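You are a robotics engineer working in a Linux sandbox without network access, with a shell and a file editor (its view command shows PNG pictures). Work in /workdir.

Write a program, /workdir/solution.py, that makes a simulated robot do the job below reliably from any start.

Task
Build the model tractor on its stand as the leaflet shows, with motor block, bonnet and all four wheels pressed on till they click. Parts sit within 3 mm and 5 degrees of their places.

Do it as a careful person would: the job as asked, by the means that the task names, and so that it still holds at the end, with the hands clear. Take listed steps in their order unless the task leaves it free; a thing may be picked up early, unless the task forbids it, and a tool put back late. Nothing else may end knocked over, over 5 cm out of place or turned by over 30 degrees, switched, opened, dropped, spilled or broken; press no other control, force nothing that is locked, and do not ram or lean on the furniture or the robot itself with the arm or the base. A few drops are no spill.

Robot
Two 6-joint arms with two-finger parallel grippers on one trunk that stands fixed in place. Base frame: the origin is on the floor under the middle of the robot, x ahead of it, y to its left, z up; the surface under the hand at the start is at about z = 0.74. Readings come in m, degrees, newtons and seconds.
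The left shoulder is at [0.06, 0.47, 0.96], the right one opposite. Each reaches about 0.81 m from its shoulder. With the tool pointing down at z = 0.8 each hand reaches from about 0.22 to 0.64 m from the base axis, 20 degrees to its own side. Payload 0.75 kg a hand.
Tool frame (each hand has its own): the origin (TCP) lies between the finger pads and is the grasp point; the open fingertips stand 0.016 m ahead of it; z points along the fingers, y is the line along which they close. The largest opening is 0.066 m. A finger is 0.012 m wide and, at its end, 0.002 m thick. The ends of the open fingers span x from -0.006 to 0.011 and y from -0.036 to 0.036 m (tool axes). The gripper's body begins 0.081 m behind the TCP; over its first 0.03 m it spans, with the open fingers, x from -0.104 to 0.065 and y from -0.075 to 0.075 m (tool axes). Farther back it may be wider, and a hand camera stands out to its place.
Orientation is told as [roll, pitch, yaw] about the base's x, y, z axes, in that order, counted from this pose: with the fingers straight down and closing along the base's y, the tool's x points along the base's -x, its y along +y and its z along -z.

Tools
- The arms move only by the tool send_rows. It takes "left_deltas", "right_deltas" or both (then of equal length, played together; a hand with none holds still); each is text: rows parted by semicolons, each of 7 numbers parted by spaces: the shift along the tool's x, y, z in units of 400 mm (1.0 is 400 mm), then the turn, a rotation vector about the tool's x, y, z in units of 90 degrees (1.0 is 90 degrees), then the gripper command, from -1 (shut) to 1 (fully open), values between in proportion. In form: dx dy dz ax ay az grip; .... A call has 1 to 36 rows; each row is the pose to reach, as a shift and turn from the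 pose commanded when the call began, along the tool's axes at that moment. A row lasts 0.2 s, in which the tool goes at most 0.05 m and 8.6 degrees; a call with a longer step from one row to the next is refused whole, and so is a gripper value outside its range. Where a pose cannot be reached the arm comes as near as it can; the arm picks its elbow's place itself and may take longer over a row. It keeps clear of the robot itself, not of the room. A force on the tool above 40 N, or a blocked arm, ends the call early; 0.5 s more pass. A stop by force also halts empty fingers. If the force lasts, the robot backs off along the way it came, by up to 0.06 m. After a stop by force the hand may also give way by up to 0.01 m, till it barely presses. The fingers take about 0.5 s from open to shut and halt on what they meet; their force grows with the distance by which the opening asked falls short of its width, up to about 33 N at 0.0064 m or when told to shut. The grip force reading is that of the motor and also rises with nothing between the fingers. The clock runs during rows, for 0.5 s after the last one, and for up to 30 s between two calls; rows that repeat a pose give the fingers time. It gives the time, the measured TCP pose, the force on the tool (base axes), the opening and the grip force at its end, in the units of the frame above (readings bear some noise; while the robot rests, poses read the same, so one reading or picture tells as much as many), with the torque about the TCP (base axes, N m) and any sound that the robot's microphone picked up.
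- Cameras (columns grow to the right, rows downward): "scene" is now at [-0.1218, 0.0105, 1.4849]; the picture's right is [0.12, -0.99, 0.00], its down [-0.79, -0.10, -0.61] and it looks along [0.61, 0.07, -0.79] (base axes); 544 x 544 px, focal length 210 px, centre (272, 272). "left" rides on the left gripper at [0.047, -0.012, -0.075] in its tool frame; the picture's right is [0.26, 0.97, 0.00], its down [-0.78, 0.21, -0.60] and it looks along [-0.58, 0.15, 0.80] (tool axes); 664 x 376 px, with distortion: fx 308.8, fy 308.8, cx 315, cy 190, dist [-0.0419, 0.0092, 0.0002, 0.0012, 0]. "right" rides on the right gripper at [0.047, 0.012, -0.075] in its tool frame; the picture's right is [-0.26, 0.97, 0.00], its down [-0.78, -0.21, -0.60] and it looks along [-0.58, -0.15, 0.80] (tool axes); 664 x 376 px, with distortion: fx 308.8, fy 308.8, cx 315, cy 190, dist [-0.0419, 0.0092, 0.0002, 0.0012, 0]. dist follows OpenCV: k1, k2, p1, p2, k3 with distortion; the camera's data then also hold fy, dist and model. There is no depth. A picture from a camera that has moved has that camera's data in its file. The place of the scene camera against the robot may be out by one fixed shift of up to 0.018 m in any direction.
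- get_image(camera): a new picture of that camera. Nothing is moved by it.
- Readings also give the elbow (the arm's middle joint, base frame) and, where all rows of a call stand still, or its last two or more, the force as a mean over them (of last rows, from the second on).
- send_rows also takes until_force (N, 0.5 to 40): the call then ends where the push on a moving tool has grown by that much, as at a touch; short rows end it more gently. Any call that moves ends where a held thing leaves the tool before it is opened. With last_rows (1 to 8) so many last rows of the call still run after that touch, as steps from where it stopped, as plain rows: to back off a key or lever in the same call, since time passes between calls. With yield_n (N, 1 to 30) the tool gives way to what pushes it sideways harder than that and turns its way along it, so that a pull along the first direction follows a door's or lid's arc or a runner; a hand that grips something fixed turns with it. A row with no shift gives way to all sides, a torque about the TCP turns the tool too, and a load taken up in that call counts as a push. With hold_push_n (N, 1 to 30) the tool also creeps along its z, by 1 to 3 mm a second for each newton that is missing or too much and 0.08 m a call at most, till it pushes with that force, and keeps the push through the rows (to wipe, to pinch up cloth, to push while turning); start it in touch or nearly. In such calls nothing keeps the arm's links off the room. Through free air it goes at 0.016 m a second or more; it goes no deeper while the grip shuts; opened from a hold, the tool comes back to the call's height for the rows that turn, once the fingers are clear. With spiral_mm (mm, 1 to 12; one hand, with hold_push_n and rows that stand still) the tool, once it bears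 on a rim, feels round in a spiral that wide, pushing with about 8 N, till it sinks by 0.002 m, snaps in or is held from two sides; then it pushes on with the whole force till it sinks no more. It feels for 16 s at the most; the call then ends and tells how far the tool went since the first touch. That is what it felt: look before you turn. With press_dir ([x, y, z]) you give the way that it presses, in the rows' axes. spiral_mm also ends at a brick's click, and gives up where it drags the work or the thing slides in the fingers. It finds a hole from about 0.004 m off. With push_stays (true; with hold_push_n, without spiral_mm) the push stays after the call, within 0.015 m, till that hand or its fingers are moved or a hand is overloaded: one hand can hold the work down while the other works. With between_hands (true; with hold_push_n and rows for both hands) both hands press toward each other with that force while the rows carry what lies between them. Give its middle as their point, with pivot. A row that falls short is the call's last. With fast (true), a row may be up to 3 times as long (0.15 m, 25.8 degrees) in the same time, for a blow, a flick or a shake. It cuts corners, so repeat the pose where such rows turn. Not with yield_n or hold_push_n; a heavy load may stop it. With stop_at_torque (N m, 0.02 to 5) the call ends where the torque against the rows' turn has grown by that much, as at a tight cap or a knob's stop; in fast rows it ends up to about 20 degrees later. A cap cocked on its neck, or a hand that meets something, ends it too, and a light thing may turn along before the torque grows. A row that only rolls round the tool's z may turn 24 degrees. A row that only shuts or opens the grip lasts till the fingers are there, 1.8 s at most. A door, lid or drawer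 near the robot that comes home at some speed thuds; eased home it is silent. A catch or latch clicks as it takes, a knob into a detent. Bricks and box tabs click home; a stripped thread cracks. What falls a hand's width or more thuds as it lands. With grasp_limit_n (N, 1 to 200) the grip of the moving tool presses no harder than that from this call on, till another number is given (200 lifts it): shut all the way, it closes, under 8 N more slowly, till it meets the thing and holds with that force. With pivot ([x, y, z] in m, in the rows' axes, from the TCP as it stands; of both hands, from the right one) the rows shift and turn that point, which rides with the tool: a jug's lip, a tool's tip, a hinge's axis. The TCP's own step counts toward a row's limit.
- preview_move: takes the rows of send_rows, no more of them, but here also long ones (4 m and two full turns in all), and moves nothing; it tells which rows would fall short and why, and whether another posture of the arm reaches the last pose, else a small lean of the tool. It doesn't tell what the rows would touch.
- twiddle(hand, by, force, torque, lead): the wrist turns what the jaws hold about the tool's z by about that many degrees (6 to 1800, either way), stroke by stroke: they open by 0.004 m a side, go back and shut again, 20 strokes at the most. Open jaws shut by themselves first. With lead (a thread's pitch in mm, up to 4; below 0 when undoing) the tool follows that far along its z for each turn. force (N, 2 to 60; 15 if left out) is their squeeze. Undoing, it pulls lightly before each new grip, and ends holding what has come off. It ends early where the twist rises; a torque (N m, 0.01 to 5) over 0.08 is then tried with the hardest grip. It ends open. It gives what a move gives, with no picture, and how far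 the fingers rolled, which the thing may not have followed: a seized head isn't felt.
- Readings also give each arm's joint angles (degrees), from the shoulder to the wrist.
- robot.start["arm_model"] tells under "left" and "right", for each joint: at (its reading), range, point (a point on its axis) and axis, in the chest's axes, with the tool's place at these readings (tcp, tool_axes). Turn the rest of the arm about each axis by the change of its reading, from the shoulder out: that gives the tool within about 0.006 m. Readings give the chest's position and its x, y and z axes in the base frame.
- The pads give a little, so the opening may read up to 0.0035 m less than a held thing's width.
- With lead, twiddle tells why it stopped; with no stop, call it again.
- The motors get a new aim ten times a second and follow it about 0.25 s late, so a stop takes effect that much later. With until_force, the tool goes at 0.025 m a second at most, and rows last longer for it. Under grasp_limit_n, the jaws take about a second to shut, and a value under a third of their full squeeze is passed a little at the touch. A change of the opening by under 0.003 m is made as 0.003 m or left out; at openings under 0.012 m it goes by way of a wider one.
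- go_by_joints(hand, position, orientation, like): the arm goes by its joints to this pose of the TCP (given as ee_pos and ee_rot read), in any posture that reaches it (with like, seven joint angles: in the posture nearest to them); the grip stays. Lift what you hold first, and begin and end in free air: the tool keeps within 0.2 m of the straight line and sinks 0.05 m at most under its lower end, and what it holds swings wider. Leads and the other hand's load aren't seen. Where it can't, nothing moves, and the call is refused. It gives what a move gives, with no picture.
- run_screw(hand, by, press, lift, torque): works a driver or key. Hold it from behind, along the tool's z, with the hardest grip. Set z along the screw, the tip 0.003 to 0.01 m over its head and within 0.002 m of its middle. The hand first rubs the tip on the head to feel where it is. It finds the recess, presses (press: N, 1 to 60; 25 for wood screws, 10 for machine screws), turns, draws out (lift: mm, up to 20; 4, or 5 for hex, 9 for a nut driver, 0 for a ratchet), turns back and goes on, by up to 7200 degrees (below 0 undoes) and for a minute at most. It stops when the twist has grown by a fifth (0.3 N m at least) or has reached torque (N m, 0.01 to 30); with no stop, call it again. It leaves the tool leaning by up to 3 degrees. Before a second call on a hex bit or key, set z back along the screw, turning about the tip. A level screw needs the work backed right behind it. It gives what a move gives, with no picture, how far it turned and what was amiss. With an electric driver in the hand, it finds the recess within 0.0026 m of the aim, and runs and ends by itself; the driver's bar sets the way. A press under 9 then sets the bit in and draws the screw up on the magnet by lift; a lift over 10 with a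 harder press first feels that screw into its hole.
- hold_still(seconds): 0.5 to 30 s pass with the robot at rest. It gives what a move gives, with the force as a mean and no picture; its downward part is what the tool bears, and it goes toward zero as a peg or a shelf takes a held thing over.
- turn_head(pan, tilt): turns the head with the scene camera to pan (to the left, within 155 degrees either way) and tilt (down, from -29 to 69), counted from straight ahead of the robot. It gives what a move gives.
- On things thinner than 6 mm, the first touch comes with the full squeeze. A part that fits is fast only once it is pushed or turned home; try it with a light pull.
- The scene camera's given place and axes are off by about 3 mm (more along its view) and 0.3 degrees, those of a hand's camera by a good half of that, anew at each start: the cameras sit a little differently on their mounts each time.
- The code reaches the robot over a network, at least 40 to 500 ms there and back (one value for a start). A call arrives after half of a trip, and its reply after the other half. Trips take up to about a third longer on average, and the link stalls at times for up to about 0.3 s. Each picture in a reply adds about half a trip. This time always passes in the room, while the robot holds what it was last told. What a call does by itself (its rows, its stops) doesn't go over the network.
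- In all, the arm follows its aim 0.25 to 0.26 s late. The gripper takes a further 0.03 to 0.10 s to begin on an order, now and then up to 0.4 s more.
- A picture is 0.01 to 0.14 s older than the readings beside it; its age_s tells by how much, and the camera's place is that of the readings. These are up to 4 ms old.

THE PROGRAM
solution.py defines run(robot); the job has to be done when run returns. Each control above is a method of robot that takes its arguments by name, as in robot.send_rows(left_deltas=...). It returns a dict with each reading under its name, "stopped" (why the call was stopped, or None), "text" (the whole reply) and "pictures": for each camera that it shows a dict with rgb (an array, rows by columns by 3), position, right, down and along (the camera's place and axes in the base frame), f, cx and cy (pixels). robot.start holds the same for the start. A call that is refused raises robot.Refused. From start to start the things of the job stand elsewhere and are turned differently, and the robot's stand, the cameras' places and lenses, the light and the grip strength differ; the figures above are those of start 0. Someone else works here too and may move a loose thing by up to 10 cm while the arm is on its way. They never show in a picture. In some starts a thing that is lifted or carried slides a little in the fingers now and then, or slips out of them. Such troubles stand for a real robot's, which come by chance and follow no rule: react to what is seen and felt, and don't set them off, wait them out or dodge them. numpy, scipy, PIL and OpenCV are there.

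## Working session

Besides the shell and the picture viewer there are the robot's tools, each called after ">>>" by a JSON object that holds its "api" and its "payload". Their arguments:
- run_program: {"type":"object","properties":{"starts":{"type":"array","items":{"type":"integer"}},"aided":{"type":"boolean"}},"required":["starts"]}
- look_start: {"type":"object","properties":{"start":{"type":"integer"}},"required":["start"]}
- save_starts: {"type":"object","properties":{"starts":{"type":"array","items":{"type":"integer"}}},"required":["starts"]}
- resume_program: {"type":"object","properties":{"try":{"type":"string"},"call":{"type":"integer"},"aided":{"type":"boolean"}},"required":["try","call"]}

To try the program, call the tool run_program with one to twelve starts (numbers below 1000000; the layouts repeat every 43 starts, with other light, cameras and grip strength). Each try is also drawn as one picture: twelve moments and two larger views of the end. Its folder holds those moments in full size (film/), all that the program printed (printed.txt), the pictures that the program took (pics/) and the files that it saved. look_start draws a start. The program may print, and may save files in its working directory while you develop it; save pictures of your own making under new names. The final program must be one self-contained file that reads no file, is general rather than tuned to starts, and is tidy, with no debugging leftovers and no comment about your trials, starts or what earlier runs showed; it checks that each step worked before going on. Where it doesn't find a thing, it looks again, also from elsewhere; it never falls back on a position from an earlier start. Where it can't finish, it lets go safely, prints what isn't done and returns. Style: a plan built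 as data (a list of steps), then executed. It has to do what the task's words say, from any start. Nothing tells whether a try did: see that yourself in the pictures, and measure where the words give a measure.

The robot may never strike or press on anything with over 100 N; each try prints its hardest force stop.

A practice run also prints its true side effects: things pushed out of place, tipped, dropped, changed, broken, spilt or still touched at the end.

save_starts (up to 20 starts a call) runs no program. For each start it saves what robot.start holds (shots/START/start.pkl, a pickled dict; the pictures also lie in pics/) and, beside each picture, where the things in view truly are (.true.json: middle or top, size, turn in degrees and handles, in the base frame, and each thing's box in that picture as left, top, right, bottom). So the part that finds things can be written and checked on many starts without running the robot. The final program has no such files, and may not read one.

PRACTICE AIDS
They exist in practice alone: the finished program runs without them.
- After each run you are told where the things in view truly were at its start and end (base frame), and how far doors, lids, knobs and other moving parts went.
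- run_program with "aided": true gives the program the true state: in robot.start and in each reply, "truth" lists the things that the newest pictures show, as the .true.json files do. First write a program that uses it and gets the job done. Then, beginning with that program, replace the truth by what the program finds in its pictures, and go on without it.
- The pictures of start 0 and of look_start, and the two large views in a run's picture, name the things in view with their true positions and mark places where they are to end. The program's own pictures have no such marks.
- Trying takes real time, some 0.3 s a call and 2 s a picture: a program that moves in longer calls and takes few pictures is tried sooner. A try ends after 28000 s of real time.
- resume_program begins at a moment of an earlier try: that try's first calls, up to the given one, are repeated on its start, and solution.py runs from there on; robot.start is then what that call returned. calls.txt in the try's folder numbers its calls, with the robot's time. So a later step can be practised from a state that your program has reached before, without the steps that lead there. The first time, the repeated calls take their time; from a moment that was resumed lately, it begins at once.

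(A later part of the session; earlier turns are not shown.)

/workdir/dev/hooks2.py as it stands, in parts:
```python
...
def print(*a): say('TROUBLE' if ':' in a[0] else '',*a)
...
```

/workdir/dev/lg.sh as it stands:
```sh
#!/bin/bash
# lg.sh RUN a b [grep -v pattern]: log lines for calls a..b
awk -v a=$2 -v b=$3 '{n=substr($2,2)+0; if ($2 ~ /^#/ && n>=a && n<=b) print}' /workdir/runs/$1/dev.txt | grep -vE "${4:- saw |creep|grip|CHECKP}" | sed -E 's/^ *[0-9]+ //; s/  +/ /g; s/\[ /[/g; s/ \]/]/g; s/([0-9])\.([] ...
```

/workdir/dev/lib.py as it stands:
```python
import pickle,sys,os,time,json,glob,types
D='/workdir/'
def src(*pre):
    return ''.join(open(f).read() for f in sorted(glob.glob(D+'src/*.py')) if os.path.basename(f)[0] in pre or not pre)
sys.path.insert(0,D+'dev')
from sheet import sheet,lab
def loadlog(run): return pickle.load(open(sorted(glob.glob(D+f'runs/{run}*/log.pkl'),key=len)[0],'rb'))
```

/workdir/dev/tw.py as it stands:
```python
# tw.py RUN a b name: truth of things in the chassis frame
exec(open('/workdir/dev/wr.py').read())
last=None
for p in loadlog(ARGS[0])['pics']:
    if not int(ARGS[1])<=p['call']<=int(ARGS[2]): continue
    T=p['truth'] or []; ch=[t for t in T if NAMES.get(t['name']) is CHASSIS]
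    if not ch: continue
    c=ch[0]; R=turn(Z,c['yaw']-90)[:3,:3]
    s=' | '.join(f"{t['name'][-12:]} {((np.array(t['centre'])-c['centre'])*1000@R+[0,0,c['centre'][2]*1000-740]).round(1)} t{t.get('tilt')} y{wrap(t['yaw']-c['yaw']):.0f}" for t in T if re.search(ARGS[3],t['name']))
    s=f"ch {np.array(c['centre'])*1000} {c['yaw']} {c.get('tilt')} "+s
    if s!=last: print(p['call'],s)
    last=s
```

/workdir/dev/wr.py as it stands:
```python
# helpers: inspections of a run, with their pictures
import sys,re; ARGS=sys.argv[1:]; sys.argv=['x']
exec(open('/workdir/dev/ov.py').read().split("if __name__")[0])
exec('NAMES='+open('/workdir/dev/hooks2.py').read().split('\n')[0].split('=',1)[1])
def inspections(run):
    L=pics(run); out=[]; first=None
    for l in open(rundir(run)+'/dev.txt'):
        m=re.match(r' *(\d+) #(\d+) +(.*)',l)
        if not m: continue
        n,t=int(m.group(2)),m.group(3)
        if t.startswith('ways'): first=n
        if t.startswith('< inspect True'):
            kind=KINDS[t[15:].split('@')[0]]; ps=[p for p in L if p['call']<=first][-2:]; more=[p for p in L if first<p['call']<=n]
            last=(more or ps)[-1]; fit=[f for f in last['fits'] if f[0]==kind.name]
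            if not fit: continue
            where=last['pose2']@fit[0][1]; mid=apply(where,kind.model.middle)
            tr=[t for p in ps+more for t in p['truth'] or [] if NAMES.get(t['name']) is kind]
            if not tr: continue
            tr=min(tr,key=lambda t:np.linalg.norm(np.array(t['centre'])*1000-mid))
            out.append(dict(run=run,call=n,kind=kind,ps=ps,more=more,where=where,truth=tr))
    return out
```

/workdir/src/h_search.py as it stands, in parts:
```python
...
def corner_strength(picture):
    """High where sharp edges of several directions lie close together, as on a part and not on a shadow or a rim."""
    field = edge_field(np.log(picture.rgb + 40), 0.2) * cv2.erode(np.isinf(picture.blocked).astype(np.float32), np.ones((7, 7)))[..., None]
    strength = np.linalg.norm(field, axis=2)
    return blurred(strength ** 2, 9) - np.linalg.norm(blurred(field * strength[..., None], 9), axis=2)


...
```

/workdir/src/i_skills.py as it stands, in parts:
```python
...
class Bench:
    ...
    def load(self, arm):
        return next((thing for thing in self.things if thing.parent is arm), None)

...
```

```bash
cd /workdir; ls runs/017_start58 | head -50; cat runs/017_start58/printed.txt | head; tail -5 runs/017_start58/calls.txt; python3 dev/tw.py 017_start58 430 610 'front tr' | awk 'NR%2==1' | head -50
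```

```text
calls.txt
ck_1006.pkl
ck_1035.pkl
ck_1061.pkl
ck_1088.pkl
ck_1135.pkl
ck_138.pkl
ck_186.pkl
ck_214.pkl
ck_270.pkl
ck_305.pkl
ck_362.pkl
ck_386.pkl
ck_415.pkl
ck_474.pkl
ck_57.pkl
ck_603.pkl
ck_79.pkl
ck_908.pkl
ck_938.pkl
ck_963.pkl
dev.txt
film
film.png
log.pkl
pics
printed.txt
solution.py
END ['press the front wheels home']
1132 2777.7 s get_image
1133 2781.2 s send_rows
1134 2784.7 s send_rows
1135 2784.8 s get_image
1136 2790.7 s send_rows
431 ch [352. -12. 784.] 90.0 0 ractor wheel [179.  45.  51.] t90 y-9
444 ch [352. -12. 784.] 90.0 0 ractor wheel [172.  58.  24.] t90 y-10
455 ch [352. -12. 784.] 90.0 0 ractor wheel [ 59. -76.  48.] t90 y-90
470 ch [352. -12. 784.] 90.0 0 ractor wheel [ 58. -45.  48.] t92 y-92
477 ch [352. -12. 784.] 90.0 0 ractor wheel [ 58. -45.  48.] t91 y-90 | ractor wheel [58. 44. 48.] t91 y-94
502 ch [352. -12. 784.] 90.0 0 ractor wheel [ 58. -44.  48.] t90 y-90
535 ch [352. -12. 784.] 90.0 0 ractor wheel [ 58. -44.  48.] t90 y-90
567 ch [352. -12. 784.] 90.0 0 ractor wheel [ 58. -44.  48.] t90 y-90
599 ch [352. -12. 784.] 90.0 0 ractor wheel [ 58. -44.  48.] t90 y-90
```

```bash
cd /workdir; dev/lg.sh 017_start58 400 474 ' saw |grip|CHECKP|route|bearing|brace' 170 | head -80
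```

```text
#400 FITTING front wheel right z [0.26 -0 -0.97] x [-0 -1 0]
#403 f.watch True [-5.7 -3.3 25.4] r[0 -0.4 -0.1] F [-2 -2 2] 
#405 creep [-6.8 -7.2 -13.9] 1.1
#406 creep [1.1 -0.3 -3] 0.2
#407 creep [0.4 4.3 -0.6] 0.5
#409 f.push 5 [-0.9 -0.3 4.1] r[-0.4 -0.1 0.1] F [3 11 -5] 
#409 f.engage True [-0.9 -0.3 4.1] r[-0.4 -0.1 0.1] F [3 11 -5] 
#410 f.push 4 0.0 [-1 -0.3 1.7] r[-0.8 0 0.1] F [11 22 -3] 
#412 f.watch True [-0.9 -1.1 1.4] r[-0.7 -0 -0.1] F [11 18 -3] 
#412 f.slide_on True [-0.9 -1.1 1.4] r[-0.7 -0 -0.1] F [11 18 -3] 
#415 < sits True front wheel@[417 30 788] tilt89 yaw0 TRUE[-111 352 -15] tilt90 yaw-92
#415 ===== 10 fit the right front wheel
#421 ways 7637/0.68 4985/0.67
#421 < inspect True front wheel@[310 379 773] tilt90 yaw-3 TRUE[-4 3 -0] tilt90 yaw-92
#421 < pick Hold(115 left w48 tcp[310 374 783] z[0.03 0.26 -0.96] x[0 1 0.3] inpart z[1 0 0.3] y[0 -1 -0] p[-10 0 1])
#424 creep [0.2 -0.2 1.2] 0.3
#425 creep [-0.3 -0.4 0.4] 0.4
#427 < pick front wheel@[310 380 773] tilt90 yaw-3
#429 < stop Hold(112 left w48 tcp[529 37 774] z[0.22 -0.3 -0.93] x[1 -0.1 0.3] inpart z[0 1 0.3] y[1 -0 -0] p[-0 -10 -0])
#432 creep [-1.7 1.2 -1.8] 0.4
#433 creep [-0.9 0.4 -1.2] 0.4
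#435 >> the left tool went since the first touch: [-0.0104, 0.0092, -0.0004]
#436 feel_round went [-10.5 9.4 -2.7] press [-0.39 0.35 -0.85] dt 17
#439 < put front wheel@[528 39 764] tilt88 yaw-100
#444 ways 6309/0.64 5149/0.65
#444 < inspect True front wheel@[530 44 764] tilt91 yaw-100 TRUE[-6 2 -0] tilt90 yaw-10
#444 < pick Hold(43 right w48 tcp[531 32 776] z[0.11 0.68 -0.72] x[-1 0.2 0] inpart z[-1 -0 0] y[-0 -1 0] p[16 0 9])
#448 creep [0.7 -1.5 1.4] 0.4
#449 creep [-1.7 -0.2 -0.6] 0.1
#451 < pick front wheel@[531 42 765] tilt90 yaw-100
#453 FITTING front wheel right z [0 -0 -1] x [0 1 -0]
#455 f.watch True [0.5 -0.2 33] r[-0.2 -0.6 0.3] F [1 1 2] 
#458 creep [1.3 1.7 0.5] 0.3
#461 f.watch True [-1.7 2.6 34.1] r[0.1 -0.4 -0.1] F [0 -1 2] 
#462 creep [0.4 0.3 0] 0.4
#463 creep [-0.4 -0.3 -0.3] 0.3
#464 creep [1.4 -0.2 -0.4] 0.3
#466 f.push 5 [0.7 -0.2 5.7] r[-1.3 -0.3 0.1] F [0 -4 1] 
#466 f.engage True [0.7 -0.2 5.7] r[-1.3 -0.3 0.1] F [0 -4 1] 
#467 f.push 4 0.0 [0.9 -0.5 2.6] r[-2.1 -0.4 0.3] F [-1 -5 1] 
#468 f.push 6 1.5 [0.4 -0.6 1.7] r[-2.3 -0.7 0.2] F [-3 -9 4] 
#470 f.watch True [0.7 1.1 1] r[-1.8 -1 -0.1] F [2 0 7] 
#470 f.slide_on True [0.7 1.1 1] r[-1.8 -1 -0.1] F [2 0 7] 
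#474 < sits True front wheel@[415 -60 788] tilt91 yaw-180 TRUE[-5 3 0] tilt91 yaw-90
#474 ===== 11 press the front wheels home
```

```bash
cd /workdir; cat > /tmp/q1.py <<'E'
import pickle,glob,collections
for f in sorted(glob.glob('runs/01[4-7]_*/log.pkl')):
    try: L=pickle.load(open(f,'rb'))
    except Exception as e: print(f,e); continue
    out=[]
    for i,(n,kw,rep) in enumerate(L['calls']):
        t=rep.get('text','')
        for l in t.split('\n'):
            if 'heard' in l: out.append((i+1,n[:4],l.split('heard:')[1].strip()))
    print(f.split('/')[1],[o for o in out if o[1]!='send' or 'snap' not in o[2]], sum(o[2].count('snap') for o in out))
E
python3 /tmp/q1.py; python3 - <<'E'
import pickle
L=pickle.load(open('/workdir/runs/017_start58/log.pkl','rb'))
for n,kw,rep in L['calls'][476:478]: print(n, {k:(v if k!='truth' else len(v)) for k,v in rep.items()})
E
```

```text
014_start19 [] 1
014_start2 [] 1
014_start23 [] 1
014_start3 [] 1
015_start0 [] 2
015_start12 [] 5
015_start19 [] 2
015_start26 [] 2
015_start28 [] 3
015_start3 [] 3
015_start33 [] 0
015_start36 [] 0
015_start38 [] 3
015_start4 [] 1
015_start5 [] 2
015_start9 [] 2
016_start0 [] 0
016_start12 [] 4
016_start14 [] 0
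016_start19 [] 2
016_start2 [] 4
016_start26 [] 4
016_start3 [] 4
016_start33 [] 4
016_start5 [] 2
016_start7 [(298, 'send', 'pop')] 2
016_start8 [] 0
016_start9 [] 0
017_start44 [(723, 'send', 'pop')] 6
017_start49 [] 6
017_start53 [] 6
017_start54 [] 6
017_start56 [] 6
017_start58 [] 5
017_start60 [] 6
017_start61 [] 6
017_start64 [] 6
017_start67 [] 6
017_start73 [] 6
017_start82 [] 4
get_image {'stopped': None, 'text': 'taken', 'taken': '', 'truth': 16}
send_rows {'stopped': None, 'text': "time_s: 1247.3\nleft_ee_pos: [0.4085, 0.0596, 0.797]\nleft_ee_rot: [-3.9, -50.1, -87.9]\nleft_ft_force: [-4.7, 3.6, 3.8]\nleft_wrist_torque: [0.03, 0.0, -0.08]\nleft_finger_gap: 0.0\nleft_finger_force: 24.1\nleft_joint angles: [35.8, 40.5, 0.0, 97.8, 79.9, 41.0, -118.3]\nleft_elbow: [0.255, 0.3288, 1.149]\nright_ee_pos: [0.4103, -0.0642, 0.8417]\nright_ee_rot: [-2.7, 3.4, -97.6]\nright_ft_force: [2.2, 2.7, -2.6]\nright_wrist_torque: [0.07, -0.09, 0.01]\nright_finger_gap: 0.0626\nright_finger_force: 0.1\nright_joint angles: [47.7, 42.9, 0.0, 66.1, 4.4, 69.7, 143.7]\nright_elbow: [0.227, -0.287, 1.1389]\nleft joints allow a turn about the tool's z of: [50.0, -290.0]\nchest position: [-0.0001, -0.0, 0.96]\nchest axes: [[1.0, 0.0, 0.0], [0.0, 1.0, 0.0], [0.0, 0.0, 1.0]]", 'time_s': 1247.3, 'left_ee_pos': [0.4085, 0.0596, 0.797], 'left_ee_rot': [-3.9, -50.1, -87.9], 'left_ft_force': [-4.7, 3.6, 3.8], 'left_wrist_torque': [0.03, 0.0, -0.08], 'left_finger_gap': 0.0, 'left_finger_force': 24.1, 'left_joint angles': [35.8, 40.5, 0.0, 97.8, 79.9, 41.0, -118.3], 'left_elbow': [0.255, 0.3288, 1.149], 'right_ee_pos': [0.4103, -0.0642, 0.8417], 'right_ee_rot': [-2.7, 3.4, -97.6], 'right_ft_force': [2.2, 2.7, -2.6], 'right_wrist_torque': [0.07, -0.09, 0.01], 'right_finger_gap': 0.0626, 'right_finger_force':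 0.1, 'right_joint angles': [47.7, 42.9, 0.0, 66.1, 4.4, 69.7, 143.7], 'right_elbow': [0.227, -0.287, 1.1389], "left joints allow a turn about the tool's z of": [50.0, -290.0], 'chest position': [-0.0001, -0.0, 0.96], 'chest axes': [[1.0, 0.0, 0.0], [0.0, 1.0, 0.0], [0.0, 0.0, 1.0]], 'truth': 16}
```

```bash
cd /workdir; cat dev/sv.py | head -40; cat dev/build.py; for s in 44 49 53 54 56 60 61 64 67 73; do echo "== $s"; awk '/===== 11/{f=1} /===== 12/{f=0} f' runs/017_start$s/dev.txt | grep -E "together|heard|stopped|TROUBLE" | sed -E 's/^ *[0-9]+ //; s/  +/ /g; s/\[ /[/g; s/together//; s/\(hand on.*//' | awk '{printf "%s\n",$0}' | grep -B1 -A1 -E "heard|stopped" | grep -v '^--' | cut -c1-100; done
```

```text
# survey dataset helpers
exec(open('/workdir/dev/wr.py').read())
def survey_set(run):
    L=pics(run); n=None
    for l in open(rundir(run)+'/dev.txt'):
        if '< survey' in l: n=int(l.split('#')[1].split()[0]); break
    ps=[p for p in L if p['call']<=n]; ov=ps[-14:]
    ch=[p for p in ps if any(f[0]=='chassis' for f in p['fits'])][-1]; chassis=ch['pose2']@[f for f in ch['fits'] if f[0]=='chassis'][-1][1]
    truth={}
    for p in ps:
        for t in p['truth'] or []:
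            k=NAMES.get(t['name']); c=np.array(t['centre'])*1000
            if k and k is not CHASSIS and not any(np.linalg.norm(c-x['c'])<25 for x in truth.setdefault(k,[])): truth[k].append(dict(t,c=c))
    P=[]
    for p in ov:
        q=mk(p); q.block(CHASSIS.model.without_plate,chassis); q.block(hand_model(round(p['other'][1])),p['other'][0]); q.call=p['call']; P.append(q)
    g=Ground()
    for q in P: g.add(q)
    return P,truth,g,chassis
RUNS=sorted(os.path.basename(d) for d in glob.glob(D+'runs/01[567]_start*') if os.path.exists(d+'/log.pkl'))
def restore(run,call):
    class U(pickle.Unpickler):
        def persistent_load(s,k): return None if k=='robot' else globals()[k]
        def find_class(s,m,n): return globals()[n] if n in globals() and not m.startswith(('numpy','scipy','builtins','copyreg','functools')) else super().find_class(m,n)
    return U(open(D+f'runs/{run}/ck_{call}.pkl','rb')).load()
def blocked_set(run,skip=('grille','exhaust')):
    P,truth,g,ch=survey_set(run)
    b=restore(run,min(int(f.split('ck_')[1][:-4]) for f in glob.glob(D+f'runs/{run}/ck_*')))
    for part in b.parts:
        if part.found and part.kind.name not in skip:
            for q in P: q.block(part.kind.model,part.pose)
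    return P,truth,g,b
def mosaic(P,h=BOARD+8):
    acc=np.zeros((*CELLS.shape[:2],3),np.float32); n=np.zeros(CELLS.shape[:2],np.float32)
    for q in P:
        px,sh=from_above(q,h); acc+=q.sample(px)/q.white*170*sh[...,None]; n+=sh
    return (acc/(n[...,None]+1e-3)).clip(0,255).astype(np.uint8)
def cached(run):
    ds,truth,front,floor,boards=pickle.load(open(f'/tmp/sv_{run}.pkl','rb')); P=[]
    for d in ds:
import sys; sys.path.insert(0,'/workdir/dev')
from lib import *
s=src()
if len(sys.argv)>1:
    s+=open(D+'dev/hooks.py').read()+'\n'+''.join(open(D+'dev/'+f).read()+'\n' for f in sys.argv[1:])
open(D+'solution.py','w').write(s); compile(s,'solution.py','exec'); print('built',s.count('\n'),'lines')
== 44
#444  [312.6 49.7 780.8] F[-4. 17. 3.] [312.7 -59.8 781.8] F[-4. -18. 2.] clicks 4
#445 >> heard: snap, snap
#445  [313.3 48.8 781.5] F[-2. 18. 3.] [313. -58.9 782.1] F[-2. -20. 3.] clicks 6
== 49
#567  [441.7 49.2 782.7] F[-3. 15. 3.] [406.7 -56. 782. ] F[-4. -15. 1.] clicks 4
#568 >> heard: snap
#568  [441.9 48.5 783.4] F[0. 17. 1.] [407.7 -55.1 783.2] F[-4. -16. 2.] clicks 5
#569  [442.5 48.1 783.9] F[5. 16. 2.] [407.8 -55.1 783.1] F[-6. -18. 0.] clicks 5
#570 >> stopped in row 4 (left hand): the arm was blocked 
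#570  [444.7 49.7 783.9] F[-0. 0. 1.] [408.7 -56.1 783.1] F[0. -1. 0.] clicks 5
#598  [438.9 49.3 783.9] F[4. 18. 2.] [408.3 -55.6 779.5] F[-11. -24. 4.] clicks 5
#599 >> stopped in row 4 (left hand): the arm was blocked 
#599  [440.2 48.9 784.4] F[1. -0. 0.] [409.2 -56.6 779.7] F[0. -0. 0.] clicks 5
#625  [431.6 51.3 782.7] F[2. 12. 0.] [404. -54.8 782.2] F[-6. -15. 2.] clicks 5
#626 >> heard: snap
#626  [431.7 51.3 782.8] F[5. 16. 0.] [404.2 -54.7 782.2] F[-6. -18. 3.] clicks 6
== 53
== 54
#461  [302.9 46.8 781.7] F[-5. 20. 4.] [309.1 -58.3 786.4] F[-2. -20. 4.] clicks 5
#462 >> heard: snap
#462  [304.9 47.4 782.1] F[-2. 21. 3.] [308.6 -57.5 786.6] F[-3. -24. 6.] clicks 6
== 56
#485  [431.6 50. 787.6] F[1. 21. 2.] [412.6 -56.5 784.5] F[-4. -24. 2.] clicks 5
#486 >> stopped in row 3 (left hand): the arm was blocked 
#486  [432.9 50.1 787.4] F[1. -1. -0.] [412.7 -57.4 783.4] F[-3. -2. 1.] clicks 5
#514  [429.4 50.9 784.2] F[4. 18. -0.] [410.9 -56.1 782.2] F[-5. -23. 3.] clicks 5
#515 >> stopped in row 6 (left hand): the arm was blocked 
#515  [430.6 50.8 784.6] F[1. -0. -1.] [411. -56.8 781.3] F[-2. -2. 0.] clicks 5
#542  [426.7 51.2 785.8] F[-2. 18. 2.] [410.1 -56.3 782.9] F[-2. -16. 2.] clicks 5
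#543 >> heard: snap
#543  [427.5 51.4 786.1] F[-4. 23. 3.] [410.6 -56.1 783.3] F[-6. -21. 2.] clicks 6
== 60
#554  [284.6 2. 776.3] F[-4. 17. 3.] [311.2 -103. 787.2] F[-2. -17. 2.] clicks 4
#555 >> heard: snap
#555  [284.9 1.6 776.6] F[-5. 19. 3.] [311.1 -102.7 787.8] F[2. -18. 0.] clicks 5
#556 >> heard: snap
#556  [287.1 1.9 776.7] F[-6. 22. -0.] [310.8 -102. 788. ] F[4. -20. 1.] clicks 6
== 61
#513  [422.5 69. 782.8] F[0. 16. 2.] [422. -39.1 785.4] F[-0. -18. 2.] clicks 4
#514 >> heard: snap
#514  [422.1 68.3 783.3] F[-5. 20. 2.] [422. -38.1 785.7] F[-2. -21. 5.] clicks 5
#516  [423.2 68.2 783.8] F[1. 25. 3.] [421.7 -38. 785.9] F[-4. -28. 1.] clicks 5
#517 >> stopped in row 3 (right hand): the arm was blocked; the commanded pose is now the measured o
#517  [424. 68.9 784.2] F[-2. 2. 1.] [422.3 -38.6 785.6] F[1. 0. -0.] clicks 5
#544  [420.2 68.6 783.3] F[0. 16. 1.] [420.5 -42.1 783.7] F[-3. -19. 1.] clicks 5
#545 >> heard: snap
#545  [420.7 68.5 783.6] F[-4. 22. 2.] [420.7 -42. 783.8] F[-1. -20. 3.] clicks 6
== 64
#603  [282.9 -43.8 782. ] F[-4. 20. 4.] [291.4 -148.2 784.7] F[-2. -16. 3.] clicks 4
#604 >> heard: snap, snap
#604  [282.6 -44.7 782.5] F[-4. 21. 3.] [291.1 -147.3 784.9] F[-1. -17. 2.] clicks 6
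== 67
#467  [388.7 102.1 775.4] F[-8. 16. 3.] [425.3 -1.7 783.6] F[4. -12. 2.] clicks 4
#468 >> heard: snap
#468  [389. 101.8 775.6] F[-10. 18. 4.] [425.5 -1.9 783.4] F[9. -13. 1.] clicks 5
#469 >> stopped in row 6 (right hand): the arm was blocked 
#469  [391.6 103.3 775.9] F[-0. 1. 0.] [425. -2.1 783.1] F[-2. 0. -1.] clicks 5
#496  [389.9 102.4 780. ] F[-8. 19. 6.] [425.1 -1.7 782.7] F[2. -18. 1.] clicks 5
#497 >> heard: snap | stopped in row 6 (right hand): the arm was blocked 
#497  [391.1 102.9 779.7] F[-0. 2. -0.] [424.4 -1.2 782.7] F[-2. -1. 0.] clicks 6
== 73
#741  [278.5 7.7 780. ] F[-3. 15. 2.] [300.7 -101.3 783.6] F[2. -13. 2.] clicks 4
#742 >> heard: snap
#742  [278.4 7.2 780. ] F[-4. 16. 2.] [300.8 -100.8 783.8] F[-2. -18. 1.] clicks 5
#743 >> heard: snap
#743  [278.7 7.1 780.1] F[-7. 24. 3.] [301.1 -100.3 784.1] F[2. -23. 2.] clicks 6
```

```bash
cd /workdir; cat dev/en.py; python3 dev/en.py 017 2>&1 | grep -E "steering|mudg" | cut -c1-150 | head -70
```

```text
import re,sys,glob
def nums(s): return [float(x) for x in re.findall(r'-?\d+\.?\d*',s)]
tot={}
for d in sorted(glob.glob(f'/workdir/runs/{sys.argv[1]}_start*/dev.txt')):
    out=[]; cur=None
    for l in open(d):
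        m=re.match(r' *(\d+) #(\d+) +(.*)',l)
        if not m: continue
        n,t=m.group(2),m.group(3)
        if t.startswith('FITTING'): kind=t[8:].split(' left')[0].split(' right')[0]; cur=[f"{kind[:7]}#{n}{'L' if ' left' in t else 'R'}"]; out.append(cur); first=True; spi=''
        elif t.startswith('f.push 5') and cur and first: p=nums(t.split('[')[1].split(']')[0]); first=False
        elif t.startswith('feel_round') and cur and not first: spi='~'
        elif t.startswith('f.engage'):
            q=nums(t.split('[')[1].split(']')[0]); ok='True' in t
            cur.append(f"({p[0]:.0f},{p[1]:.0f},{p[2]:.0f})"+(f"~({q[0]:.0f},{q[1]:.0f},{q[2]:.0f})" if spi else '')+('' if ok else 'X'))
            s=tot.setdefault(kind,[0,0,0]); s[0]+=1; s[1]+=not spi; s[2]+=ok; first=True; spi=''
        elif t.startswith(('f.slide_on','f.press_home')) and 'False' in t: cur.append(t.split()[0][2:]+'X'+t.split('[')[1].split(']')[0].replace('  ',' '))
        elif t.startswith('< sits False') and cur: cur.append('NOSIT')
    print(d.split('_start')[1].split('/')[0],' | '.join(' '.join(c) for c in out if len(sys.argv)<3 or len(c)>2))
print(tot)
44 motor b#131L (-1,-1,9)~(1,1,2) | grille#196L (0,-0,6)~(-0,1,-0) | dash#224L (1,-0,3) | bonnet#256R (-0,0,3) | rear wh#284R (-0,-0,10) | rear wh#323
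49 motor b#128L (1,-0,8)~(-1,0,1) | dash#221L (-0,0,3) | bonnet#251R (0,-0,9)~(-1,1,3) | rear wh#284L (0,0,15)~(2,-1,0) | rear wh#326R (1,1,16)~(-0,1,
53 motor b#131L (-1,1,2) | grille#160L (0,-2,9)~(0,1,2) | dash#188L (1,1,6)~(1,1,-1) | bonnet#217R (1,-1,9)~(-1,1,2) | rear wh#250L (1,1,16)~(-2,-2,12
54 motor b#133L (1,0,6)~(2,-1,3) | dash#213L (-1,1,8)~(2,0,-0) | bonnet#246R (-1,-1,10)~(2,-0,5) | rear wh#279R (0,-0,12) | rear wh#319L (0,0,13) | fr
56 motor b#148L (2,0,9)~(-1,1,2) | grille#179L (-0,1,1) | dash#205L (0,0,3) | bonnet#260R (-0,-0,7)~(0,-3,2) | rear wh#296L (-1,0,17)~(2,-0,4) | rear 
58 motor b#111L (2,-0,10)~(2,3,10)X (-1,0,2) | grille#171L (1,-1,8)~(-2,1,0) | dash#199L (0,-0,5)~(1,-0,0) | bonnet#252R (-1,-0,8)~(-0,0,2) | rear wh#
60 motor b#113L (-1,0,9)~(1,1,8)X (-1,1,8)~(1,0,2) | grille#152L (1,-0,6)~(1,-0,0) | dash#220L (0,-1,6)~(0,-2,0) | bonnet#280R (1,1,10)~(6,-9,9)X (-0,
61 motor b#130L (-1,0,5)~(-1,1,1) | grille#160L (-0,0,0) | dash#229L (-0,0,3) | bonnet#257R (1,0,10)~(-2,-1,5)X (1,-1,11)~(-1,-1,5)X (-1,1,11)~(-1,-0,
64 motor b#132L (-1,-0,2) | dash#352L (1,0,-0) | bonnet#378R (0,0,8)~(-0,-0,3) | rear wh#410R (0,0,16)~(-0,-0,2) | rear wh#454L (-1,-0,13)~(-28,16,-28
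67 motor b#108L (-1,1,2) | dash#214L (-0,1,2) | bonnet#244R (-0,0,8)~(-1,-3,3) | rear wh#281L (0,0,14)~(3,-0,5) | rear wh#332R (-0,-0,8) | front w#394
73 motor b#157R (-1,-0,7)~(-0,2,6)X (1,-1,9)~(0,0,7)X (-0,-2,9)~(3,1,8)X (1,-0,9)~(6,8,9)X | motor b#230R (-1,-0,9)~(1,-0,2) | grille#402L (0,-0,3) | 
{'motor block': [18, 4, 12], 'grille': [7, 3, 7], 'dash': [13, 8, 12], 'bonnet': [20, 2, 12], 'rear wheel': [26, 13, 24], 'front wheel': [27, 14, 24],
```

```bash
cd /workdir; python3 dev/en.py 017 2>&1 | python3 -c "
import sys
for l in sys.stdin:
    if l.startswith('{'): print(l); continue
    ps=l.strip().split(' | '); print(ps[0].split()[0], ' | '.join(p for p in ps if p.startswith(('mudg','steer','seat','roll','air','exh'))))
"
```

```text
44 seat#512L (-2,0,8)~(-0,0,0) | mudguar#583L (2,3,9)~(8,-3,8)X (1,0,2) | mudguar#621R (1,10,27)~(0,2,20)X (-0,5,18)~(-11,5,15)X (-2,5,18)~(-17,2,16)X (-3,6,18)~(-14,6,15)X | mudguar#698R (-0,3,18)~(-13,3,12)X (-5,5,15)~(-8,6,9)X (-7,7,8)~(-12,6,8)X (-6,7,9)~(-9,6,8)X | mudguar#776R (-3,4,8)~(-2,3,7)X (-6,6,8)~(-7,5,8)X (-6,6,9)~(-12,5,10)X (-7,7,9)~(-12,6,9)X | mudguar#852R (-9,7,5)~(-11,8,5)X (-3,5,9)~(-4,8,3)X (-5,5,8)~(-2,6,6)X | roll ba#921R (2,1,6)~(7,1,-3)X (3,4,-4) slide_onX 2.  10.2 -17.  (2,-2,2) NOSIT
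49 seat#671L (-1,0,3) | mudguar#697L (0,-0,4) | mudguar#724R (0,1,1) | roll ba#750R (-0,0,9)~(2,1,-1) | steerin#778R (-1,-2,8)~(-2,6,1)X (-4,4,-2) slide_onX -8.7  5.9 -10.3 (-4,5,-1)X (-4,6,-2)X | steerin#849R (-2,7,-4)X (-1,9,-3)X (1,7,-6)X (-1,8,1)X | steerin#913R (-3,-9,-5)X (-3,-6,-0)X (-5,-5,-6)X (-3,-6,-3)X | steerin#977R (9,-2,4)X (7,-5,-3)X (5,-4,-1)X (8,-2,-0)X
53 seat#460L (-1,-0,2) | mudguar#486L (1,1,1) | mudguar#525R (0,0,4) | roll ba#551R (0,1,4) | steerin#583R (-1,3,9)~(68,10,-55)X (3,-0,3) | air cle#628R (-1,2,8)~(1,-2,-0)
54 seat#707L (-0,1,3) | mudguar#733R (1,0,7)~(2,0,1) | mudguar#764L (0,2,9)~(-0,0,-0) slide_onX-0.3 0.8 2.5 (-0,-1,7)~(-1,-1,0) | roll ba#810R (2,0,-0) | steerin#836R (2,-1,7)~(3,-1,-1) | air cle#866R (-0,0,7)~(1,1,-1) | exhaust#950R (1,0,4)
56 seat#588L (-1,1,3) | mudguar#614L (-1,0,7)~(-1,-0,0) | mudguar#644R (2,-1,13)~(2,-3,7)X (1,29,27)~(5,23,27)X (0,23,28)~(17,14,28)X (1,20,28)~(1,20,28)X | mudguar#710R (0,-4,14)~(0,-1,0) | roll ba#738R (-0,0,-1) | steerin#768R (-2,-2,1) | air cle#794R (0,-1,0) | exhaust#826R (1,-0,9)~(-0,1,1)
58 seat#922L (-2,1,2) | mudguar#950R (-0,-1,3) | mudguar#977L (1,2,10)~(2,-4,8)X (0,-1,5)~(-0,-1,1) | roll ba#1020R (0,-1,5)~(-1,-1,-1) | steerin#1048R (2,-3,0) | air cle#1074R (0,-1,2) | exhaust#1101R (-1,1,9)~(1,3,9)X (0,-0,3)
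60 seat#603L (-1,-3,1) | mudguar#632R (1,1,1) | mudguar#659L (1,2,4)~(0,1,-1) | roll ba#688R (-2,-1,0) | steerin#714R (1,-1,5)~(1,-2,-0) | air cle#749R (-2,1,5)~(-1,-0,-2)
61 seat#592L (-1,0,2) | mudguar#618L (0,-0,3) | mudguar#645R (1,-1,9)~(0,0,1) | roll ba#673R (1,1,0) | steerin#699R (3,-2,1) | air cle#725R (-1,1,-0) | exhaust#751R (-1,-1,7)~(-0,-3,1) slide_onX-0.1 -4.2 -0.9 (0,-0,7)~(-1,-4,-2) slide_onX-0.9 -0.2 3.4 (-1,-0,3) slide_onX-0.5 0.4 3.3 (-1,-0,4) slide_onX-0.6 -0.2 3.3 | exhaust#837R (2,-1,2)
64 seat#654L (-2,0,4)~(-1,-1,-2) | mudguar#683R (1,-0,3) | mudguar#711L (-0,-1,5)~(-0,2,-0) | roll ba#740R (3,0,1) | steerin#766R (4,-2,8)~(40,-4,-25)X (2,0,2) | air cle#806R (1,-0,3)
67 seat#570L (0,-0,6)~(0,-2,-1) | mudguar#601R (-0,-1,1) | mudguar#629L (-0,-0,3) | roll ba#656R (1,-1,1) | steerin#682R (-0,-1,3) | air cle#713R (-0,0,8)~(1,-1,-0) | exhaust#741R (0,1,9)~(-1,-2,-1)
73 seat#793L (-1,-0,1) | mudguar#819R (-0,1,8)~(0,-0,-0) | mudguar#849L (-1,0,1) | roll ba#876R (0,0,6)~(0,-1,-3) | steerin#906R (1,2,3) | air cle#933R (0,-0,1) | exhaust#971R (1,0,6)~(2,-1,-1)
82 
{'motor block': [18, 4, 12], 'grille': [7, 3, 7], 'dash': [13, 8, 12], 'bonnet': [20, 2, 12], 'rear wheel': [26, 13, 24], 'front wheel': [27, 14, 24], 'ballast': [19, 6, 11], 'seat': [11, 8, 11], 'mudguard': [43, 12, 22], 'roll bar': [13, 9, 12], 'steering wheel': [27, 22, 10], 'air cleaner': [9, 5, 9], 'exhaust': [11, 5, 10]}
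```

```bash
cd /workdir; cat /tmp/p1.py; cat dev/wb.py; cat dev/wr.py; cat src/d_vision.py | sed -n 95,266p
```

```text
import re
def sub(f,a,b,n=1):
    s=open('src/'+f).read(); assert s.count(a)>=1,(f,a); assert n!=1 or s.count(a)==1,(f,a,s.count(a)); open('src/'+f,'w').write(s.replace(a,b))
def between(f,a,b,new):
    s=open('src/'+f).read(); i=s.index(a); j=s.index(b,i) if b else len(s); open('src/'+f,'w').write(s[:i]+new+s[j:])
exec(open('/workdir/dev/wr.py').read())
tiles=[]
for run in ARGS[1:]:
    for i in inspections(run):
        if i['kind'].name!=ARGS[0]: continue
        for p in i['ps']+i['more']:
            P=mk(p); c=P.pixels_of(apply(i['where'],i['kind'].model.middle)).astype(int); h=45
            P.rgb=P.rgb.copy()
            if unit(apply(inverse(i["where"]),P.pose[:3,3]))[2]<-.2:
                for s in i["kind"].sockets: u,v=P.pixels_of(apply(i["where"],s)).round().astype(int); P.rgb[v,u]=(255,0,0)
            im=cv2.getRectSubPix(P.rgb.clip(0,255).astype(np.uint8),(2*h,2*h),(float(c[0]),float(c[1])))
            im=cv2.resize(im,(300,300),interpolation=cv2.INTER_CUBIC); cv2.putText(im,f"{run[1:3]}{run[9:]} {p['call']} t{i['truth'].get('tilt')}",(3,14),0,.5,(255,0,0),1); tiles.append(im)
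tiles=tiles[:20]
while len(tiles)%5: tiles.append(tiles[0]*0)
from PIL import Image
Image.fromarray(np.vstack([np.hstack(tiles[i:i+5]) for i in range(0,len(tiles),5)])).save('/workdir/v/m.png')
# helpers: inspections of a run, with their pictures
import sys,re; ARGS=sys.argv[1:]; sys.argv=['x']
exec(open('/workdir/dev/ov.py').read().split("if __name__")[0])
exec('NAMES='+open('/workdir/dev/hooks2.py').read().split('\n')[0].split('=',1)[1])
def inspections(run):
    L=pics(run); out=[]; first=None
    for l in open(rundir(run)+'/dev.txt'):
        m=re.match(r' *(\d+) #(\d+) +(.*)',l)
        if not m: continue
        n,t=int(m.group(2)),m.group(3)
        if t.startswith('ways'): first=n
        if t.startswith('< inspect True'):
            kind=KINDS[t[15:].split('@')[0]]; ps=[p for p in L if p['call']<=first][-2:]; more=[p for p in L if first<p['call']<=n]
            last=(more or ps)[-1]; fit=[f for f in last['fits'] if f[0]==kind.name]
            if not fit: continue
            where=last['pose2']@fit[0][1]; mid=apply(where,kind.model.middle)
            tr=[t for p in ps+more for t in p['truth'] or [] if NAMES.get(t['name']) is kind]
            if not tr: continue
            tr=min(tr,key=lambda t:np.linalg.norm(np.array(t['centre'])*1000-mid))
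            out.append(dict(run=run,call=n,kind=kind,ps=ps,more=more,where=where,truth=tr))
    return out


def likeness(tones, colours, shade=0.0):
    """From 0 to 1: how well tones fit the colours with these indices, which may lie in some shade."""
    miss = tones - COLOUR_MEANS[colours]
    miss[..., 0] -= np.clip(miss[..., 0], -shade, 0)
    miss /= COLOUR_SPREADS[colours]
    return (1 + (miss * miss).sum(-1) / 8) ** -3


def colour_evidence(tones):
    """For each colour, the log odds against the table, the boards and the stand's plate. Cream may look just like a board."""
    fits = likeness(tones[..., None, :], np.arange(len(COLOURS))) * COLOUR_PEAKS
    plate = np.array(COLOUR_NAMES) == 'blue'
    ground = np.maximum(fits[..., -2:].max(-1, keepdims=True), fits[..., plate] * ~plate)
    odds = np.log((fits + 0.02) / (ground + 0.02)).astype(np.float32)
    odds[..., CREAM] = odds[..., CREAM].clip(-0.2)
    return odds


@dataclass
class Edges:
    """Visible edge points of a model, in its own axes, with the colours on either side."""
    points: np.ndarray
    across: np.ndarray
    inner: np.ndarray
    outer: np.ndarray
    trust: np.ndarray
    source: tuple


def visible_edges(picture, model, in_camera, others=(), spacing=3.0):
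    """others: (model, pose in the camera) of things that may hide the model or lie behind it."""
    eye = inverse(in_camera)[:3, 3]
    points, across, outline, edge, share = model.edges(eye, spacing / picture.focal)
    seen = apply(in_camera, points)
    keep = picture.shows(picture.project(seen), np.linalg.norm(seen, axis=1) - 1.5) & (seen[:, 2] > 25)
    points, across, outline, edge, share = (a[keep] for a in (points, across, outline, edge, share))
    owner = model.owner[edge]
    rays = points + across * 0.2 - eye
    distance = np.linalg.norm(rays, axis=1)
    rays = unit(rays)
    depth, hit, normal = model.cast(eye, rays, owner)
    inner, outer = model.colours[owner], np.where(hit < 0, -1, model.colours[hit])
    for other, other_in_camera in others:
        relative = inverse(other_in_camera) @ in_camera
        other_depth, other_hit, _ = other.cast(apply(relative, eye), rays @ relative[:3, :3].T)
        outer = np.where(other_depth < depth, other.colours[other_hit], outer)
        depth = np.minimum(depth, other_depth)
    outer = np.where(outline, outer, inner)
    flush = np.einsum('eij,ej->ei', model.sides[edge], normal).max(1) > 0.9
    seam = outline & (outer == inner) & (depth < distance + 1.5) & flush
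    keep = (depth > distance - 0.8 - model.radii[owner]) & ~seam
    trust = np.where(outer == inner, np.where(outline, 0.5, 0.35), 1.0)
    return Edges(points[keep], across[keep], inner[keep], outer[keep], trust[keep], (edge[keep], share[keep]))


def match_edges(picture, edges, in_camera, span):
    """Seeks each edge within span pixels across itself. Gives the offsets, their worth and their Jacobian."""
    seen = apply(in_camera, edges.points)
    pixels = picture.project(seen)
    nudged = [picture.project(seen + axis * 0.01) for axis in in_camera[:3, :3].T]
    moves = (np.stack(nudged, -1) - pixels[..., None]) / 0.01
    sight = unit(edges.points - inverse(in_camera)[:3, 3])
    along = unit(np.einsum('nij,nj->ni', moves, np.cross(sight, edges.across)))
    normal = along[:, ::-1] * [1, -1]
    normal *= np.sign(np.einsum('ni,nij,nj->n', normal, moves, edges.across))[:, None]
    steps = np.arange(-span - 3, span + 4)
    line = pixels[:, None] + normal[:, None] * steps[:, None]
    rgb = sum(picture.sample(line + along[:, None] * side) for side in (-1.2, 0, 1.2)) / 3
    slope = np.linalg.norm(rgb[:, 2:] - rgb[:, :-2], axis=2)[:, 1:-1]
    before, here, after = slope[:, :-2], slope[:, 1:-1], slope[:, 2:]
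    fine = 0.5 * (before - after) / np.minimum(before - 2 * here + after, -1e-6)
    offsets = steps[3:-3] + np.clip(fine, -0.5, 0.5)
    contrast = here / (rgb[:, 3:-3].mean(2) + 40)
    worth = contrast ** 2 / (contrast ** 2 + 0.15 ** 2) * ((here >= before) & (here > after))
    tones = picture.tones(rgb)
    inside = likeness(tones, edges.inner[:, None], 0.7)
    outside = np.where(edges.outer[:, None] < 0, 1 - 0.8 * likeness(tones, edges.inner[:, None]),
                       likeness(tones, edges.outer[:, None], 0.7))
    worth *= (0.1 + 0.9 * np.sqrt(inside[:, 1:-5])) * (0.1 + 0.9 * np.sqrt(outside[:, 5:-1]))
    worth *= picture.shows(line[:, 3:-3], np.linalg.norm(seen, axis=1)[:, None] - 1.5)
    best = (worth * np.exp(-(offsets / span) ** 2)).argmax(1)
    rows = np.arange(len(best))
    gradient = np.einsum('ni,nij->nj', normal, moves)
    return offsets[rows, best], worth[rows, best], np.c_[gradient, np.cross(edges.points, gradient)]


@dataclass
class Fit:
    """A model's pose in the camera, how firmly the edges hold it, and the share of them that was found."""
    in_camera: np.ndarray
    information: np.ndarray
    support: float
    edges: int


def fit_edges(picture, model, expected, covariance, spans, start=None, others=(), more_pictures=()):
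    """Draws the model onto the picture's edges, held toward the expected pose by the covariance."""
    fit = Fit(expected if start is None else start, np.zeros((6, 6)), 0.0, 0)
    prior = np.linalg.inv(covariance)
    for span in spans:
        matches = []
        for view in (picture, *more_pictures):
            in_view = inverse(view.pose) @ picture.pose @ fit.in_camera
            edges = visible_edges(view, model, in_view, others)
            if len(edges.points) >= 8:
                matches.append((*match_edges(view, edges, in_view, span), edges.trust))
        if not matches:
            return Fit(fit.in_camera, np.zeros((6, 6)), 0.0, 0)
        offsets, worth, jacobian, trust = map(np.concatenate, zip(*matches))
        worth = worth * trust
        pull = prior @ untwist(inverse(fit.in_camera) @ expected)
        step = np.zeros(6)
        for pass_number in range(1, 6):
            weights = worth / (1 + ((offsets - jacobian @ step) / max(0.8, span / pass_number)) ** 2) ** 2
            weights *= 2 / np.sqrt(1 + weights.sum() / 4)
            information = (jacobian.T * weights) @ jacobian
            step = np.linalg.solve(information + prior + spread(0.1, 60), (jacobian.T * weights) @ offsets + pull)
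        found = worth * np.exp(-(offsets - jacobian @ step) ** 2 / 1.5)
        fit = Fit(fit.in_camera @ twist(step), information, found.sum() / trust.sum(), len(worth))
    return fit


# ---------------------------------------------------------------- searching a picture


def edge_field(image, scale):
    """Edge strength from 0 to 1 as a vector at twice the edge's angle."""
    across, down = (cv2.Sobel(image, cv2.CV_32F, dx, 1 - dx, scale=0.25) for dx in (1, 0))
    strength = (across * across + down * down).sum(2) + scale ** 2
    return np.dstack([(across * across - down * down).sum(2), 2 * (across * down).sum(2)]) / strength[..., None]


class Window:
    """The picture round one line of sight, as evidence for each colour and for edges."""

    def __init__(self, picture, centre, half_width, cell):
        self.axes, self.cell = swing(Z, unit(centre)), float(cell)
        self.half, self.pitch = int(half_width / cell), cell / np.linalg.norm(centre)
        steps = np.arange(-self.half, self.half + 1) * self.pitch
        self.rays = apply(self.axes, unit(np.dstack([*np.meshgrid(steps, steps), np.ones((len(steps),) * 2)])))
        pixels = picture.project(self.rays * 1000)
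        blurred = cv2.GaussianBlur(picture.rgb, (0, 0), max(0.5, 0.45 * self.pitch * picture.focal))
        rgb = cv2.remap(blurred, pixels.astype(np.float32), None, cv2.INTER_LINEAR)
        shown = cv2.erode(picture.shows(pixels, np.linalg.norm(centre) + 150).astype(np.float32), None)[..., None]
        self.evidence = colour_evidence(picture.tones(rgb)) * shown
        self.edges = cv2.GaussianBlur(edge_field(np.log(rgb + 40), 0.15) * shown, (0, 0), 0.7)
        self.relief = cv2.remap(picture.relief, pixels.astype(np.float32), None, cv2.INTER_LINEAR) * shown[..., 0]
        self.up = picture.pose[2, :3]

    def match(self, model, in_camera, slide=True):
        """The best score for the model, slid across the window if asked, and its pose there."""
        middle = apply(in_camera, model.middle)
        reach = min(self.half, int(model.reach / np.linalg.norm(middle) / self.pitch) + 3) if slide else self.half
        if slide:
            in_camera = swing(unit(middle), self.axes[:3, 2]) @ in_camera
        rays = self.rays[self.half - reach:self.half + reach + 1, self.half - reach:self.half + reach + 1]
        _, hit, normal = model.cast(inverse(in_camera)[:3, 3], rays.reshape(-1, 3) @ in_camera[:3, :3])
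        colour = np.where(hit < 0, -1, model.colours[hit]).reshape(rays.shape[:2])
        used = np.unique(model.colours)
        layers = (colour[..., None] == used).astype(np.float32)
        drawing = np.dstack([layers, 0.25 * normal.reshape(rays.shape) * (colour[..., None] >= 0)]).astype(np.float32)
        template = np.dstack([layers * self.cell ** 2, edge_field(drawing, 0.4) * self.cell * 12])
        image = np.dstack([self.evidence[..., used], self.edges])
        if model.main_colour == CREAM:
            shading = (colour == CREAM) * (normal @ (self.up @ in_camera[:3, :3]) - 0.35).reshape(colour.shape)
            template = np.dstack([template, (shading * self.cell ** 2 * 12).astype(np.float32)])
            image = np.dstack([image, self.relief])
        scores = sum(cv2.matchTemplate(image[..., i], template[..., i], cv2.TM_CCORR) for i in range(image.shape[2]))
        row, column = np.unravel_index(scores.argmax(), scores.shape)
        return scores.max(), swing(self.axes[:3, 2], self.rays[row + reach, column + reach]) @ in_camera
```

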